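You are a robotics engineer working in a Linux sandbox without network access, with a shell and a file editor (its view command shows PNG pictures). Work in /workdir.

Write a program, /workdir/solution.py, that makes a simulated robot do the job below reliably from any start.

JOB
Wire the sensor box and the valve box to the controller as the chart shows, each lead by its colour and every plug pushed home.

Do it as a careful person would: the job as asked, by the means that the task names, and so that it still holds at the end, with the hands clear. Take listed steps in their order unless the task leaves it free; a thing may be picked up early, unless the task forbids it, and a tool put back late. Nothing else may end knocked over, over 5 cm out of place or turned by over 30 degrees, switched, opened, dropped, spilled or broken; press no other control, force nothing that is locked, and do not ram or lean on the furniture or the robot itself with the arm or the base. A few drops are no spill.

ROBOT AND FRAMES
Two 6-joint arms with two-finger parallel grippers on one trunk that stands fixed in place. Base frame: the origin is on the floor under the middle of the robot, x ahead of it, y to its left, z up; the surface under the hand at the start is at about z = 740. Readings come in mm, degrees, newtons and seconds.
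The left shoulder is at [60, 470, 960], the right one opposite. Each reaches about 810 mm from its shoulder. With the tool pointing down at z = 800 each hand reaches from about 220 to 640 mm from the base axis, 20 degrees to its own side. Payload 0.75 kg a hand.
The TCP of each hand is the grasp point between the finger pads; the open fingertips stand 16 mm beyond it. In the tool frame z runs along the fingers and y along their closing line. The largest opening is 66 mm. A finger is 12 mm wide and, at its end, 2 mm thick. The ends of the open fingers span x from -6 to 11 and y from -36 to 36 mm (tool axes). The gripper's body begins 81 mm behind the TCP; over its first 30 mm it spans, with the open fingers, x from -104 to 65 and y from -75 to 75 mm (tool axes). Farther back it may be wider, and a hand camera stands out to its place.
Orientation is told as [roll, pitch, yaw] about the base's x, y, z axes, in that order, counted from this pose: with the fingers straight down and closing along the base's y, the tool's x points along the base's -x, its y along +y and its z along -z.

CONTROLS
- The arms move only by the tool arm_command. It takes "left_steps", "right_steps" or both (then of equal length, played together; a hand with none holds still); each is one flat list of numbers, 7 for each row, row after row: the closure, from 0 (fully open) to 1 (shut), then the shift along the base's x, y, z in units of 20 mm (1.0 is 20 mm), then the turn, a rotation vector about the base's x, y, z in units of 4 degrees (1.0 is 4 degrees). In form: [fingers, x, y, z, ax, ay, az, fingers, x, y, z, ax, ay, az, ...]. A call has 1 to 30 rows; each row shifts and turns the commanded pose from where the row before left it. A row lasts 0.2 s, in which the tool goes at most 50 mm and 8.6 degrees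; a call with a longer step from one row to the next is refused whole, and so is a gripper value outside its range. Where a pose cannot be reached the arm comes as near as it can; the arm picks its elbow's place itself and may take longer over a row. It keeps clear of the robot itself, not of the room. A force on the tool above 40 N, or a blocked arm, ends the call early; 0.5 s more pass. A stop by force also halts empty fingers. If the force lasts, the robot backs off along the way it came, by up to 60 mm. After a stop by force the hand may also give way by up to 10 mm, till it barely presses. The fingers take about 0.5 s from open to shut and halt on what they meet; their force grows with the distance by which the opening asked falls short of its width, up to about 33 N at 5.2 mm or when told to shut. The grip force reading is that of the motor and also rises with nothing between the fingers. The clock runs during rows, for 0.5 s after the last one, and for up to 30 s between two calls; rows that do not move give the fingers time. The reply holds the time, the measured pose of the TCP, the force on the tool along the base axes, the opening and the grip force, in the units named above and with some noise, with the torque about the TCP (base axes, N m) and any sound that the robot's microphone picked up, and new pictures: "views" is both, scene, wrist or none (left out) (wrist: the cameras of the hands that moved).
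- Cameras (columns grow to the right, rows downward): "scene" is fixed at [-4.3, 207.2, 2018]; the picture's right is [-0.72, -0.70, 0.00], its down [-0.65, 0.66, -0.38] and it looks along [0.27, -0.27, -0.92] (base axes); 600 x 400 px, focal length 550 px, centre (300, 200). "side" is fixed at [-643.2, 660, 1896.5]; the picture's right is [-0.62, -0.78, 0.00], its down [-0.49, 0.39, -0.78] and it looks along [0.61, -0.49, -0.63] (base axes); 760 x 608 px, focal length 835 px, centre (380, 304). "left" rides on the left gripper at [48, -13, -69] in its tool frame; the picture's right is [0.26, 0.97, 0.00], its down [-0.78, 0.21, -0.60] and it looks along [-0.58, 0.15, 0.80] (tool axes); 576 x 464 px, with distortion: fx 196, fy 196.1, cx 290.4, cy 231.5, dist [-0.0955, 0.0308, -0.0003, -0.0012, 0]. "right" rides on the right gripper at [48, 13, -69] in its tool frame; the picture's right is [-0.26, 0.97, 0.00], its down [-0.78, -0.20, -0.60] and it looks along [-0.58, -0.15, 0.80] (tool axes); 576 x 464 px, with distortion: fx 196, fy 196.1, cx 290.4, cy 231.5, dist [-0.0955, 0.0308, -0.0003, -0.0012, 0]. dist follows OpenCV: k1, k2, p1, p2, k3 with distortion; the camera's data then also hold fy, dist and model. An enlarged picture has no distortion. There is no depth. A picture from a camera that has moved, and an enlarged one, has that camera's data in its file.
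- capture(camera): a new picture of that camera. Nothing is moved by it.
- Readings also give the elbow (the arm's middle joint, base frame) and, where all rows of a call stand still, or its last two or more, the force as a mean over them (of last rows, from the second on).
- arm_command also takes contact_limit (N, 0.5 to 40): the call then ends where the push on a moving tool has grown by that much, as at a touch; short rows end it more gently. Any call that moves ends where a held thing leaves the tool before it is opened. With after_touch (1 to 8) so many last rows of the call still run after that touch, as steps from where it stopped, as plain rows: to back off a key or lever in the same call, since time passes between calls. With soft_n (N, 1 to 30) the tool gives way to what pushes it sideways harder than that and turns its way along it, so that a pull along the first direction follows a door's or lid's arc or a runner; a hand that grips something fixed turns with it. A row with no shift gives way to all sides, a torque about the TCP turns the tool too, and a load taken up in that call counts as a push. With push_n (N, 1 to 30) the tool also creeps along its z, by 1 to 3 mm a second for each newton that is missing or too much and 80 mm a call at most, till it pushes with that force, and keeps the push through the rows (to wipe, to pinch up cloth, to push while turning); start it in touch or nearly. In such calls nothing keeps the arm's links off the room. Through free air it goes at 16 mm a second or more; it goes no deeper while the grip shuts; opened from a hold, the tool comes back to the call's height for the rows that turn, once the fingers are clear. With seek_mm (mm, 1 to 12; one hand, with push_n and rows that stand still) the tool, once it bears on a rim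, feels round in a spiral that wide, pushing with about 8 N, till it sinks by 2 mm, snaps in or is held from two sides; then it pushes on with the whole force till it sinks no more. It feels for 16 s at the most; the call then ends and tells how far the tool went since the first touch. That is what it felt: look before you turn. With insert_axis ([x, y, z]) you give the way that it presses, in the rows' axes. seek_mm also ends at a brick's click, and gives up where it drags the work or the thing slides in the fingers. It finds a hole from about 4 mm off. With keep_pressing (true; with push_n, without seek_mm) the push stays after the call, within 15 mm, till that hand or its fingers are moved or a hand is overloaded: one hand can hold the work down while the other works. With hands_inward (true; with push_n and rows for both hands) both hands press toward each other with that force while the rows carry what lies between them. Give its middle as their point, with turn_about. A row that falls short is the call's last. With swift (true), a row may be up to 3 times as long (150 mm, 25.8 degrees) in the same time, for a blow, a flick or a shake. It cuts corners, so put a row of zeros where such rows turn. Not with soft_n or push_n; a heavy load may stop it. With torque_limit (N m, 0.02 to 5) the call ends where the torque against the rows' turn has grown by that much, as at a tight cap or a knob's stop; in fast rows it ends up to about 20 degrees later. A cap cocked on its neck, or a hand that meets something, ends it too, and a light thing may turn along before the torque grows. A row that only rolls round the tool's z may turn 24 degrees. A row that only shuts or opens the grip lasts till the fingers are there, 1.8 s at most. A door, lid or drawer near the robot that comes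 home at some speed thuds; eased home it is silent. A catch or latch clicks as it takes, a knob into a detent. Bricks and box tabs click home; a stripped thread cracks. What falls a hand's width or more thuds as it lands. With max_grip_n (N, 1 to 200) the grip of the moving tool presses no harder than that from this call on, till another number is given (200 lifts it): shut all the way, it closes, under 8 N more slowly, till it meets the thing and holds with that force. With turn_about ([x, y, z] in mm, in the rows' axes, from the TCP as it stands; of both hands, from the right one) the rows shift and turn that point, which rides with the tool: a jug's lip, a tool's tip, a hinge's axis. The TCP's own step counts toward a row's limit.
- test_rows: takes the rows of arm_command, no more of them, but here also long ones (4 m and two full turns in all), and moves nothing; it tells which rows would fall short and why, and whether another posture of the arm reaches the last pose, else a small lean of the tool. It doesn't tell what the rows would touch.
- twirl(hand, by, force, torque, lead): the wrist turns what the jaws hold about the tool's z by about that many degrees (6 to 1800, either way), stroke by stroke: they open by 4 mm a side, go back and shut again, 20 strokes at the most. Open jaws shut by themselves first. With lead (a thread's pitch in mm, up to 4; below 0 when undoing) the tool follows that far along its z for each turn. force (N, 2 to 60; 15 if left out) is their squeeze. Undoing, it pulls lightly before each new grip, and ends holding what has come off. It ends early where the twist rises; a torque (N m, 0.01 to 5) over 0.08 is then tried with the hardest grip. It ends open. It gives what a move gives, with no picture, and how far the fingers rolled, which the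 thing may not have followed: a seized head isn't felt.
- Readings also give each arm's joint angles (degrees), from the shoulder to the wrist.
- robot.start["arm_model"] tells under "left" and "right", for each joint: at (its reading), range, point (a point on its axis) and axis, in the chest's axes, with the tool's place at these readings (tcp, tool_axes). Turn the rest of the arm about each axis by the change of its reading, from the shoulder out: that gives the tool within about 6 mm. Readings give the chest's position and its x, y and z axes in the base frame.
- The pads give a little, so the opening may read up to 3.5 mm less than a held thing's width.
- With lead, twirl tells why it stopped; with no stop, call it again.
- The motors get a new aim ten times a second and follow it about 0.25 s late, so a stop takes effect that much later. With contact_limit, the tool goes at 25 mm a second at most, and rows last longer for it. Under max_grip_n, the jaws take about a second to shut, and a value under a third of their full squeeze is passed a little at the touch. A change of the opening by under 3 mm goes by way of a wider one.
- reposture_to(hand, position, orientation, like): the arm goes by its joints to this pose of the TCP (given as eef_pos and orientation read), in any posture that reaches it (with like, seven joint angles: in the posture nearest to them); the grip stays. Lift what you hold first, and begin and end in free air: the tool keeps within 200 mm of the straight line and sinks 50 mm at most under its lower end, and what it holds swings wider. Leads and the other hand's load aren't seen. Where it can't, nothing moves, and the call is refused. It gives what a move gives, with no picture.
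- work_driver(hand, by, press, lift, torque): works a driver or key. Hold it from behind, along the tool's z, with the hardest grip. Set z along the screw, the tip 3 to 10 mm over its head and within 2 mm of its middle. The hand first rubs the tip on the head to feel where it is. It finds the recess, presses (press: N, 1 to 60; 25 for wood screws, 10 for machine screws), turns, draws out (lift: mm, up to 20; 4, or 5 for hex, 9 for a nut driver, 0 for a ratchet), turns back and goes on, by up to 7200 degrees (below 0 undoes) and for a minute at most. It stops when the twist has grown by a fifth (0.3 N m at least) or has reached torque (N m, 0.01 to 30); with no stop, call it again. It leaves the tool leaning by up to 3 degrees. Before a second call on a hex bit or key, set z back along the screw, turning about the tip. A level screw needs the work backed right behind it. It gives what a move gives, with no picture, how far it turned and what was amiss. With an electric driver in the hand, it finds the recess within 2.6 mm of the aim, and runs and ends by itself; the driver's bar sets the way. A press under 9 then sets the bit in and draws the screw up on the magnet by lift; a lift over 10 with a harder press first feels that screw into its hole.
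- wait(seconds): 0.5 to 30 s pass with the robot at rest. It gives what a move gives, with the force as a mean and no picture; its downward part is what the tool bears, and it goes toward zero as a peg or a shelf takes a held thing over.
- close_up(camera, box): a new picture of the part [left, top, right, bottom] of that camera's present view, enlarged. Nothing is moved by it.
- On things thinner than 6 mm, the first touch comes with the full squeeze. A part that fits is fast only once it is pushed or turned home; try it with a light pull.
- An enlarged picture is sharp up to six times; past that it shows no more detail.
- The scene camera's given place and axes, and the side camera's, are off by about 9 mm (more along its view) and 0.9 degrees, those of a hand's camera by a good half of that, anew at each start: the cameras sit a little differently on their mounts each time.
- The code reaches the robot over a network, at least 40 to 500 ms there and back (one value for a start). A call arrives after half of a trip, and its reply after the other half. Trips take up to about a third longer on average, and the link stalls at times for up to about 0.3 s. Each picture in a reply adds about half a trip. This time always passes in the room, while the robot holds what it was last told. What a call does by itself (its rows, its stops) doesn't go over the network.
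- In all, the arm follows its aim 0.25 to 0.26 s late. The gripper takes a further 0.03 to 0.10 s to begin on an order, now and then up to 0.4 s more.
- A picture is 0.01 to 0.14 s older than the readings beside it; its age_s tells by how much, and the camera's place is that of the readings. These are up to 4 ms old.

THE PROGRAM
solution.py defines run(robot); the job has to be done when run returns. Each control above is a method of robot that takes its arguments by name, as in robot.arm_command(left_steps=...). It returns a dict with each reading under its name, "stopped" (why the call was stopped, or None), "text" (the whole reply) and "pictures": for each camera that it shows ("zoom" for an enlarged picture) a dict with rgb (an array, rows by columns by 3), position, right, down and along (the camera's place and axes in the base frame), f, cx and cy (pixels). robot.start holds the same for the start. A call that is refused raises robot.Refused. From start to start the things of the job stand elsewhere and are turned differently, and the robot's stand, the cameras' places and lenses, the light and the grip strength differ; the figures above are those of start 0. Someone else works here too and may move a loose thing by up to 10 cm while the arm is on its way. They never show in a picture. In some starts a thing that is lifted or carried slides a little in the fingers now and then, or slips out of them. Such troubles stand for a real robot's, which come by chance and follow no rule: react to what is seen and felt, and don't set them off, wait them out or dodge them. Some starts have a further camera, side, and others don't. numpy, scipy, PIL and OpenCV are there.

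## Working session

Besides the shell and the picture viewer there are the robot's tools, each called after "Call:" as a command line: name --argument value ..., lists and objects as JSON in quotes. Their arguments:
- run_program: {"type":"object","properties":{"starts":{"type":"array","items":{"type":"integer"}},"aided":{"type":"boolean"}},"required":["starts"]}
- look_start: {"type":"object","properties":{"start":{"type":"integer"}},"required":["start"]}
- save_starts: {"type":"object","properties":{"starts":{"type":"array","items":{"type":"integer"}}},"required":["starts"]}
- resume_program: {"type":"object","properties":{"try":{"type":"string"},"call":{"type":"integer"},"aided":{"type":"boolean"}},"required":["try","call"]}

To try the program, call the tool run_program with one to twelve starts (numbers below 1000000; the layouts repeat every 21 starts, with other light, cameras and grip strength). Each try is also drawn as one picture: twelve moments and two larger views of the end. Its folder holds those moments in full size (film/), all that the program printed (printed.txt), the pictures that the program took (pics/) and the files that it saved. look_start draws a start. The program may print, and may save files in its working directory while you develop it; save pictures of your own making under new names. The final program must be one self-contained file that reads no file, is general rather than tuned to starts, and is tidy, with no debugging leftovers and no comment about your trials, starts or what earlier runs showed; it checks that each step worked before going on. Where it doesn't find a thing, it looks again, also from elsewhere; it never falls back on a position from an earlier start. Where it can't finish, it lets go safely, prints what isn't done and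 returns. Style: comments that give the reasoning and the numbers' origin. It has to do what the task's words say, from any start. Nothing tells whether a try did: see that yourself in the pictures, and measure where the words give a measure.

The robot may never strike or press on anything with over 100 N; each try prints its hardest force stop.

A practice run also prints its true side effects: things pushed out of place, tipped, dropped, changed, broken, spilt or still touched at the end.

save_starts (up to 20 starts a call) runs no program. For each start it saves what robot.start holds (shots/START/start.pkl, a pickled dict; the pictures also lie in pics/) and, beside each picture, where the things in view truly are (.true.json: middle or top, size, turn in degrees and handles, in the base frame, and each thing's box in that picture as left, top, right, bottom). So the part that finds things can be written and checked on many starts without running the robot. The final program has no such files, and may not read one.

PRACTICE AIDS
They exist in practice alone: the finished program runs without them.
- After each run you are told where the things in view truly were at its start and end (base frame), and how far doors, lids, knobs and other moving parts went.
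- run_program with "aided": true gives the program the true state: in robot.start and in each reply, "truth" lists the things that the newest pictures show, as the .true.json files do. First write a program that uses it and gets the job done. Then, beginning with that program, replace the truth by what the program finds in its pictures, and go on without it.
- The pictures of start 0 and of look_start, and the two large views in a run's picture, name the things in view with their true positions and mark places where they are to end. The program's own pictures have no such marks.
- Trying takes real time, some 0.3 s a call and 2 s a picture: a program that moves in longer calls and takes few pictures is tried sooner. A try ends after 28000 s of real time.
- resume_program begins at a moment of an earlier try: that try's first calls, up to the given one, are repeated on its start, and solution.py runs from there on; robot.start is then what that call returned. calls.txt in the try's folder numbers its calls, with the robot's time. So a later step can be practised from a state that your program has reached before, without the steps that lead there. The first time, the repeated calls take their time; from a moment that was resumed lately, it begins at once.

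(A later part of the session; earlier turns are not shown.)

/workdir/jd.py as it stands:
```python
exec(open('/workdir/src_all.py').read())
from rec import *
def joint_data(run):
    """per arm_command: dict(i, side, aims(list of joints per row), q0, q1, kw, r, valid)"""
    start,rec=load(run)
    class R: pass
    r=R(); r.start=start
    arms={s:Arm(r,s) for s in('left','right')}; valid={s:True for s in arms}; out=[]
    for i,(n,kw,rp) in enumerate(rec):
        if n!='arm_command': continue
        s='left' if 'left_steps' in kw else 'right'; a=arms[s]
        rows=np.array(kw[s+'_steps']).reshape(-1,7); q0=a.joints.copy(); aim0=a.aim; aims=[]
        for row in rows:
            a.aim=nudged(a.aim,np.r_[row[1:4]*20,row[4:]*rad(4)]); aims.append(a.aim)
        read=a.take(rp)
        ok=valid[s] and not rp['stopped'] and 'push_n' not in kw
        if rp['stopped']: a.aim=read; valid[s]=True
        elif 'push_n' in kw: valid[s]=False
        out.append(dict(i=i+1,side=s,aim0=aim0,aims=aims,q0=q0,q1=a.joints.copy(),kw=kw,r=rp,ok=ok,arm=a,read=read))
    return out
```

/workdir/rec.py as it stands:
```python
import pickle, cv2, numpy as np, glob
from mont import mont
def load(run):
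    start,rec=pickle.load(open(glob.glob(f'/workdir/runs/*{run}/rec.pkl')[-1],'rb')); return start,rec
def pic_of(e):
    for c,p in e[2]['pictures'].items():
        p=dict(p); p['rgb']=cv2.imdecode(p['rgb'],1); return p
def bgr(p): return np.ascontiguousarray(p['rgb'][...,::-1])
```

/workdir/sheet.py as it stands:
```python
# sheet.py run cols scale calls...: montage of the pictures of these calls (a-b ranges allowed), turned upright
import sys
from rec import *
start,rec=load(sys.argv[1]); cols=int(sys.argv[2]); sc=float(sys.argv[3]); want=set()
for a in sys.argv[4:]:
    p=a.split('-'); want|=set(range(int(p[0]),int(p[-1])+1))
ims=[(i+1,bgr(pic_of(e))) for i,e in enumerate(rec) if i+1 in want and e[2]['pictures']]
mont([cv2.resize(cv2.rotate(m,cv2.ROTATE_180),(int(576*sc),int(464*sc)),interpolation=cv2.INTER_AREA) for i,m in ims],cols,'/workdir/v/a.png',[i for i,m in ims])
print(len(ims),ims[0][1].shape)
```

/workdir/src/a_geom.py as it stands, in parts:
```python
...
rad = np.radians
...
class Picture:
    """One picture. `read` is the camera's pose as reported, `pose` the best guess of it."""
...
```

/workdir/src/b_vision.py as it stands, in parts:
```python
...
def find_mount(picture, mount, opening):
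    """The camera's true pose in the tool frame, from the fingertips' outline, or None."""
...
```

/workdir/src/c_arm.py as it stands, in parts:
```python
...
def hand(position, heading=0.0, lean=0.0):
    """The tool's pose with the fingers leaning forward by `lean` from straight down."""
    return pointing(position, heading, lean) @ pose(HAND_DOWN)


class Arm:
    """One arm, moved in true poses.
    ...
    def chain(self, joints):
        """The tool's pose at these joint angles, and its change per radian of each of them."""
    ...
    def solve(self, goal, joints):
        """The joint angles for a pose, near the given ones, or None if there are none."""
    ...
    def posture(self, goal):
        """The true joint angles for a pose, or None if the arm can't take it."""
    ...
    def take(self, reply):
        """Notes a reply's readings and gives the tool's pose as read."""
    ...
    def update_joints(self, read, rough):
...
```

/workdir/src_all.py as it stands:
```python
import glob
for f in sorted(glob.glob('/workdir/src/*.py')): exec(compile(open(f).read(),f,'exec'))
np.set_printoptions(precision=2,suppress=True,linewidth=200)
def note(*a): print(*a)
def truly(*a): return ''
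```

View /workdir/v/a.png

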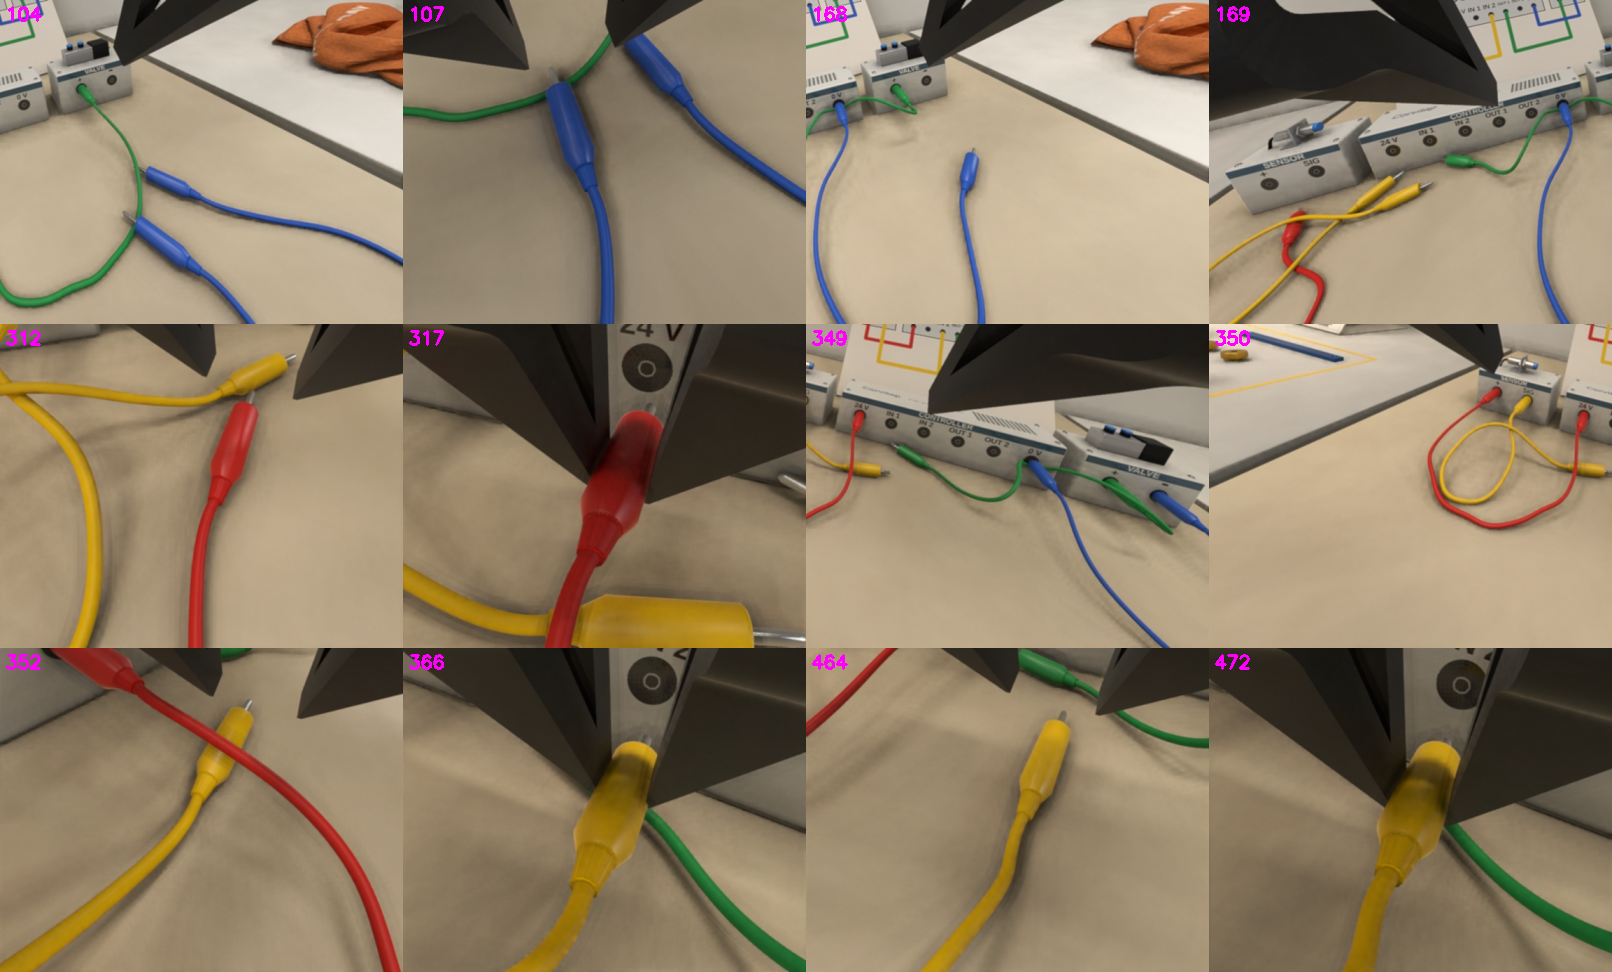

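```bash
cd /workdir && cat > t33.py <<'EOF'
exec(open('jd.py').read())
import sys
np.set_printoptions(precision=2,suppress=True,linewidth=220,formatter={'float':lambda x:'%5.2f'%x})
run,side=sys.argv[1],sys.argv[2]
start,rec=load(run); P,rn=pickle.load(open(f'runs/{run}/poses.pkl','rb'))
class R: pass
r=R(); r.start=start; a=Arm(r,side)
print(rn)
print([l for l in open(f'runs/{run}/log.txt') if 'adjust' in l][-1])
mount=None
for i,(n,kw,rp) in enumerate(rec):
    if n=='arm_command': a.take(rp); op=a.opening
    if n=='close_up' and kw['camera']==side and i+1 in P:
        pic=Picture(pic_of(rec[i])); a.update_joints(pic.read@np.linalg.inv(a.told_mount),a.joints)
        if mount is None: mount=find_mount(pic,a.told_mount,op); continue
        q=a.solve(P[i+1]@np.linalg.inv(mount),a.joints); off=q-a.joints
        ref=a.posture(hand([460,a.sign*60+40,785],0,rad(25)))
        if i+1>=int(sys.argv[3]) and i+1<=int(sys.argv[4]): print(i+1,kw['box'],np.degrees(off),'tcp shift',(a.chain(ref+off)[0]-a.chain(ref)[0])[:3,3])
EOF
python3 t33.py 012_start8 left 20 520
```

```text
[517.12 -16.73 773.53 -0.01  0.14  0.07  0.00 -0.12 -0.21 -0.00]
[25] adjust 24.92 214 1.66 [517.12 -16.73 773.53  -0.01   0.14   0.07   0.    -0.12  -0.21  -0.  ] [ 1.83  0.59 -0.61 -2.76 -2.2  -4.85  0.14  0.67 -0.41 -2.77  1.43 -2.41]

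35 [0, 0, 316, 255] [ 1.68  0.53 -0.54 -2.73 -2.47 -5.07] tcp shift [-2.49 -19.36  1.67]
36 [260, 0, 576, 255] [ 1.68  0.52 -0.56 -2.68 -2.47 -5.12] tcp shift [-2.47 -19.44  1.81]
195 [170, 43, 432, 254] [ 1.68  0.52 -0.56 -2.68 -2.47 -5.12] tcp shift [-2.47 -19.44  1.81]
212 [0, 0, 316, 255] [ 1.54  0.45 -0.66 -2.40 -2.51 -5.44] tcp shift [-1.49 -19.43  2.77]
213 [260, 0, 576, 255] [ 1.53  0.46 -0.82 -2.23 -2.39 -5.63] tcp shift [-1.26 -19.88  3.35]
215 [186, 15, 456, 233] [ 1.53  0.46 -0.82 -2.23 -2.39 -5.63] tcp shift [-1.26 -19.88  3.34]
220 [207, 132, 391, 280] [ 1.71  0.71 -0.69 -2.33 -2.40 -5.53] tcp shift [-3.25 -19.80  0.28]
245 [213, 136, 382, 271] [ 1.64  0.81 -0.83 -2.35 -2.45 -5.57] tcp shift [-2.32 -19.94  0.12]
250 [0, 0, 316, 255] [ 1.46  0.50 -0.89 -2.17 -2.39 -5.70] tcp shift [-0.66 -19.61  3.20]
251 [260, 0, 576, 255] [ 1.41  0.48 -0.97 -2.04 -2.34 -5.90] tcp shift [-0.27 -19.65  3.75]
253 [179, 25, 444, 238] [ 1.41  0.48 -0.97 -2.04 -2.34 -5.90] tcp shift [-0.27 -19.65  3.75]
260 [207, 134, 386, 279] [ 1.67  0.68 -0.76 -2.10 -2.33 -5.72] tcp shift [-3.15 -19.95  0.73]
279 [0, 0, 316, 255] [ 1.38  0.45 -0.95 -1.99 -2.39 -5.97] tcp shift [-0.21 -19.58  3.80]
280 [260, 0, 576, 255] [ 1.30  0.42 -0.98 -1.87 -2.41 -6.17] tcp shift [ 0.36 -19.44  4.25]
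282 [197, 9, 469, 229] [ 1.30  0.42 -0.98 -1.88 -2.42 -6.17] tcp shift [ 0.37 -19.44  4.25]
295 [202, 129, 392, 282] [ 1.62  0.66 -0.73 -1.96 -2.42 -6.02] tcp shift [-3.09 -19.84  0.68]
309 [0, 0, 316, 255] [ 1.38  0.45 -1.08 -1.83 -2.31 -6.10] tcp shift [-0.05 -20.07  4.34]
310 [260, 0, 576, 255] [ 1.35  0.42 -1.10 -1.77 -2.32 -6.20] tcp shift [ 0.18 -20.09  4.69]
312 [191, 32, 452, 242] [ 1.35  0.42 -1.10 -1.77 -2.32 -6.20] tcp shift [ 0.18 -20.09  4.69]
317 [201, 127, 396, 284] [ 1.62  0.70 -0.92 -1.87 -2.30 -5.95] tcp shift [-2.68 -20.34  1.14]
331 [0, 0, 316, 255] [ 1.41  0.41 -1.10 -1.82 -2.18 -6.10] tcp shift [-0.24 -20.03  4.74]
332 [260, 0, 576, 255] [ 1.40  0.43 -1.12 -1.81 -2.19 -6.11] tcp shift [-0.10 -20.07  4.72]
334 [0, 0, 316, 255] [ 1.32  0.38 -1.19 -1.57 -2.20 -6.39] tcp shift [ 0.38 -20.19  5.40]
335 [260, 0, 576, 255] [ 1.32  0.35 -1.20 -1.56 -2.19 -6.40] tcp shift [ 0.42 -20.24  5.65]
337 [0, 0, 316, 255] [ 1.26  0.32 -1.27 -1.34 -2.18 -6.68] tcp shift [ 0.79 -20.33  6.19]
338 [260, 0, 576, 255] [ 1.26  0.30 -1.27 -1.34 -2.18 -6.68] tcp shift [ 0.81 -20.36  6.33]
340 [0, 0, 316, 255] [ 1.16  0.21 -1.31 -1.18 -2.19 -6.95] tcp shift [ 1.48 -20.19  7.21]
341 [260, 0, 576, 255] [ 1.16  0.23 -1.31 -1.18 -2.20 -6.95] tcp shift [ 1.47 -20.16  7.08]
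343 [0, 0, 316, 255] [ 1.07  0.16 -1.39 -0.98 -2.20 -7.21] tcp shift [ 2.15 -20.25  8.02]
344 [260, 0, 576, 255] [ 1.07  0.17 -1.38 -0.99 -2.22 -7.20] tcp shift [ 2.14 -20.23  7.90]
346 [0, 0, 316, 255] [ 0.99  0.11 -1.46 -0.82 -2.20 -7.44] tcp shift [ 2.79 -20.24  8.73]
347 [260, 0, 576, 255] [ 0.98  0.13 -1.49 -0.82 -2.20 -7.45] tcp shift [ 2.93 -20.27  8.70]
349 [0, 0, 316, 255] [ 0.93  0.10 -1.55 -0.66 -2.18 -7.64] tcp shift [ 3.27 -20.32  9.23]
350 [260, 0, 576, 255] [ 0.91  0.10 -1.56 -0.66 -2.19 -7.65] tcp shift [ 3.40 -20.26  9.23]
352 [192, 24, 460, 240] [ 0.91  0.10 -1.56 -0.66 -2.19 -7.65] tcp shift [ 3.40 -20.26  9.23]
366 [202, 118, 396, 274] [ 0.91  0.10 -1.56 -0.66 -2.19 -7.65] tcp shift [ 3.40 -20.26  9.23]
371 [214, 118, 378, 250] [ 0.91  0.10 -1.56 -0.66 -2.19 -7.65] tcp shift [ 3.39 -20.26  9.23]
375 [203, 118, 395, 272] [ 0.91  0.10 -1.56 -0.66 -2.19 -7.65] tcp shift [ 3.40 -20.26  9.23]
402 [198, 118, 396, 277] [ 0.91  0.10 -1.56 -0.66 -2.19 -7.65] tcp shift [ 3.40 -20.26  9.23]
407 [0, 0, 316, 255] [ 0.76  0.12 -1.87 -0.27 -2.11 -8.14] tcp shift [ 4.81 -20.56 10.27]
408 [260, 0, 576, 255] [ 0.75  0.13 -1.87 -0.27 -2.10 -8.14] tcp shift [ 4.89 -20.46 10.23]
410 [196, 29, 459, 241] [ 0.75  0.13 -1.87 -0.27 -2.10 -8.14] tcp shift [ 4.89 -20.47 10.23]
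412 [114, 0, 400, 230] [ 0.75  0.13 -1.87 -0.27 -2.10 -8.14] tcp shift [ 4.89 -20.47 10.23]
414 [255, 48, 502, 247] [ 0.75  0.13 -1.87 -0.27 -2.10 -8.14] tcp shift [ 4.89 -20.47 10.23]
426 [204, 138, 385, 284] [ 0.75  0.13 -1.87 -0.27 -2.10 -8.14] tcp shift [ 4.89 -20.46 10.23]
441 [230, 145, 367, 255] [ 0.75  0.13 -1.87 -0.27 -2.10 -8.14] tcp shift [ 4.89 -20.47 10.24]
446 [215, 145, 379, 277] [ 1.37  0.56 -1.45 -0.39 -1.91 -7.71] tcp shift [-1.76 -21.17  3.78]
451 [230, 145, 367, 255] [ 1.37  0.56 -1.45 -0.39 -1.91 -7.71] tcp shift [-1.76 -21.17  3.78]
456 [219, 145, 376, 271] [ 1.37  0.56 -1.45 -0.39 -1.91 -7.71] tcp shift [-1.76 -21.17  3.78]
461 [0, 0, 316, 255] [ 1.04  0.32 -1.88 -0.56 -1.84 -7.60] tcp shift [ 2.87 -21.09  8.54]
462 [260, 0, 576, 255] [ 1.02  0.33 -1.93 -0.52 -1.82 -7.65] tcp shift [ 3.06 -21.13  8.60]
464 [188, 25, 452, 237] [ 1.02  0.33 -1.93 -0.52 -1.82 -7.65] tcp shift [ 3.06 -21.13  8.60]
472 [200, 128, 389, 280] [ 1.02  0.33 -1.93 -0.52 -1.82 -7.65] tcp shift [ 3.06 -21.13  8.60]
483 [217, 133, 369, 256] [ 1.02  0.33 -1.93 -0.52 -1.82 -7.65] tcp shift [ 3.06 -21.13  8.60]
488 [203, 133, 388, 282] [ 1.02  0.33 -1.93 -0.52 -1.82 -7.65] tcp shift [ 3.06 -21.13  8.60]
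493 [0, 0, 316, 255] [ 0.81  0.13 -1.97 -0.15 -1.98 -8.22] tcp shift [ 4.46 -21.11 10.61]
494 [260, 0, 576, 255] [ 0.81  0.15 -2.00 -0.14 -1.96 -8.22] tcp shift [ 4.57 -21.08 10.56]
496 [186, 30, 445, 239] [ 0.81  0.15 -2.00 -0.14 -1.96 -8.22] tcp shift [ 4.57 -21.08 10.56]
509 [0, 0, 316, 255] [ 0.58  0.00 -2.10  0.21 -2.08 -8.76] tcp shift [ 6.27 -20.92 12.33]
510 [260, 0, 576, 255] [ 0.56  0.02 -2.14  0.23 -2.06 -8.79] tcp shift [ 6.41 -20.90 12.33]
512 [189, 37, 445, 243] [ 0.56  0.02 -2.14  0.23 -2.06 -8.79] tcp shift [ 6.41 -20.90 12.33]
514 [89, 12, 372, 240] [ 0.56  0.02 -2.14  0.23 -2.06 -8.79] tcp shift [ 6.41 -20.90 12.33]
516 [245, 52, 487, 247] [ 0.56  0.02 -2.14  0.23 -2.06 -8.79] tcp shift [ 6.41 -20.90 12.33]
```

```bash
cd /workdir && awk -F'[][]' '$2>=105 && $2<=169' runs/012_start8/log.txt | grep -v -E " (tip|held) " | cut -c1-200; python3 sheet.py 012_start8 4 0.7 105 107-166
```

```text
[105] over right {'red': [(476.0, 184.0, 30, 67), (433.0, 230.0, 36, 63)], 'yellow': [(493.0, 110.0, -36, 82), (471.0, 73.0, -76, 74)], 'green': [(452.0, -36.0, 34, 88)], 'blue': [(334.0, -198.0, 24, 
[105] steps [(0, 5.7), (2, 10.6), (1, 5.4), (4, 4.2), (5, 4.7), (7, 4.0), (9, 4.0)] shadow [0. 0. 0. 0. 0. 0. 0.]
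[105] STEP blue 7 right [ 333.7  -197.55  743.53] 15.00
[107] hover blue [ 333.7  -197.55  743.53] [([335.6, -195.9, 750.4], 26, 85), ([372.2, -234.7, 748.0], 26, 74)] [(335, -192, 746, 27, 0), (372, -229, 746, 34, 0)]
[107] way down 352 ((0.0), 0, 0) plain 0.00
[111] down [ 0.29  0.32 -0.7 ] [-0.3 -1.3  1.9]
[112] grip 11.10
[117] slip [-0.33  0.2   2.34  0.08  1.81  0.31] rim 1.00 [(469, -116, 765, -1, 1), (385, -229, 746, -36, 0)]
[130] enter [ 3.7  -0.02 -0.5 ] [(491, -122, 775, 0, 3), (386, -230, 746, -43, 0)]
[131] push 14 [11.63  0.38 -2.17] None 11.20 [(497, -123, 775, 0, 2), (387, -230, 746, -46, 0)]
[137] slip [ 1.27  0.03 -1.14 -0.03  1.53 -0.07] rim 0.91 [(470, -119, 772, 0, 1), (387, -231, 746, -47, 0)]
[158] push 14 [11.28 -0.24  0.4 ] None 11.10 [(497, -122, 777, 0, -2), (387, -231, 746, -47, 0)]
[166] SETBACK
[169] over right {'red': [(476.0, 184.0, 30, 69), (433.0, 230.0, 36, 63)], 'yellow': [(493.0, 110.0, -36, 80), (472.0, 72.0, -74, 77)], 'green': [(503.0, 20.0, 59, 89)], 'blue': [(387.0, -236.0, -48, 
[169] steps [(0, 5.7), (2, 10.5), (1, 5.4), (4, 9.4), (5, 4.0), (9, 4.5)] shadow [0. 0. 0. 0. 0. 0.]
[169] STEP green 5 None [502.82  19.68 743.53] None
[169] ASIDE green [502.82  19.68 743.53] inf
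[169] SETBACK
4 (461, 576, 3)
```

View /workdir/v/a.png

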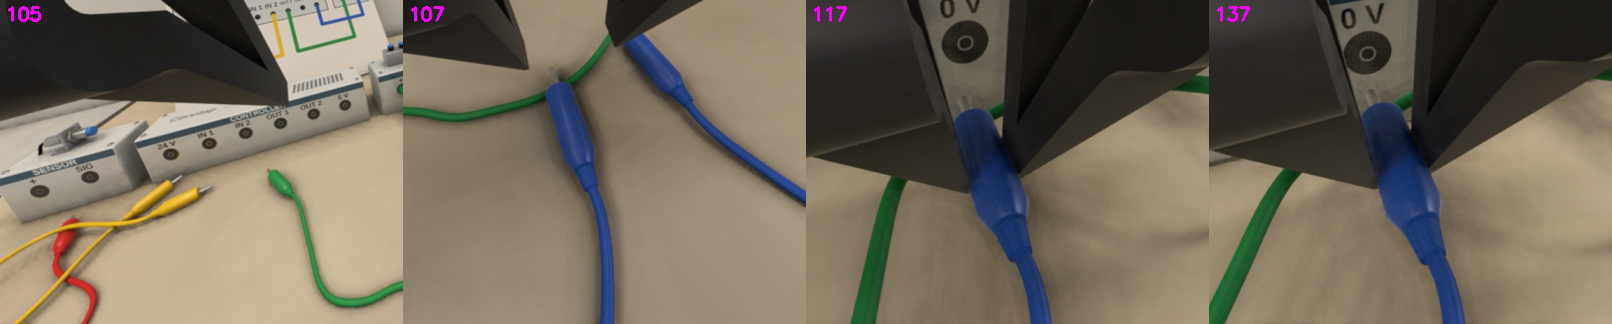

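```bash
cd /workdir && wc -l src/*.py && cat build.sh dev_wrap.py
```

```text
  212 src/a_geom.py
  406 src/b_vision.py
  238 src/c_arm.py
  105 src/d_survey.py
  599 src/e_job.py
 1560 total
#!/bin/bash
# build.sh [experiment.py] : dev build with recorder
cd /workdir; cat src/*.py $1 dev_wrap.py > solution.py; python3 -m py_compile solution.py && echo built


# ---- development only: records every call
import pickle as _pk, time as _tm, traceback as _tb
_TXT = []
def note(*a):
    _TXT.append(' '.join(np.array2string(x, precision=2, suppress_small=True, max_line_width=200) if isinstance(x, np.ndarray) else ('%.2f' % x if isinstance(x, float) else str(x)) for x in a).replace('np.float64', '').replace('np.int64', ''))
    _TXT[-1] = '[%d] ' % len(_REC) + _TXT[-1]
_REC = []; _POSES = {}; _LAST = []; _JOB = []
_look = Arm.look
def _look2(s, *a, **k):
    for i, p in _LAST: _POSES[i] = p.pose
    p = _look(s, *a, **k); _LAST[:] = _LAST[-1:] + [(len(_REC), p)]
    return p
Arm.look = _look2
_init = Job.__init__
def _init2(s, r): _init(s, r); _JOB.append(s)
Job.__init__ = _init2
class _Wrap:
    def __init__(s, robot):
        s._r = robot; s.start = robot.start; s.Refused = robot.Refused; s.truth = robot.start.get('truth')
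    def __getattr__(s, name):
        def call(**kw):
            r = getattr(s._r, name)(**kw)
            rr = {k: v for k, v in r.items() if k != 'pictures'}
            rr['pictures'] = {c: {k: (cv2.imencode('.png', v, [cv2.IMWRITE_PNG_COMPRESSION, 1])[1] if k == 'rgb' else v) for k, v in p.items()} for c, p in (r.get('pictures') or {}).items()}
            if r.get('truth'): s.truth = r['truth']
            _REC.append((name, kw, rr))
            if r.get('stopped') and 'it sank and bears' not in r['stopped']: note('STOPPED', r['stopped'][:90])
            if r.get('heard') and 'push_n' not in kw: note('HEARD', r['heard'])
            return r
        return call
_run = run
def run(robot):
    t = _tm.time(); c = _tm.process_time()
    try:
        _run(_Wrap(robot))
    except Exception:
        note(_tb.format_exc()); print(_tb.format_exc()[-600:])
    finally:
        note('real', _tm.time() - t, 'cpu', _tm.process_time() - c, 'pics', sum(len(r[2]['pictures']) for r in _REC))
        open('log.txt', 'w').write('\n'.join(_TXT) + '\n')
        for i, p in _LAST: _POSES[i] = p.pose
        _pk.dump((robot.start, _REC), open('rec.pkl', 'wb'))
        _pk.dump((_POSES, _JOB[0].row.numbers if _JOB and _JOB[0].row else None), open('poses.pkl', 'wb'))
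def truly(arm, colour):
    return [(*[int(v) for v in t['centre']], int(t['yaw'] + 90), t['tilt'] - 90) for t in (arm.robot.truth or []) if t['name'] == colour + ' lab plug']
```

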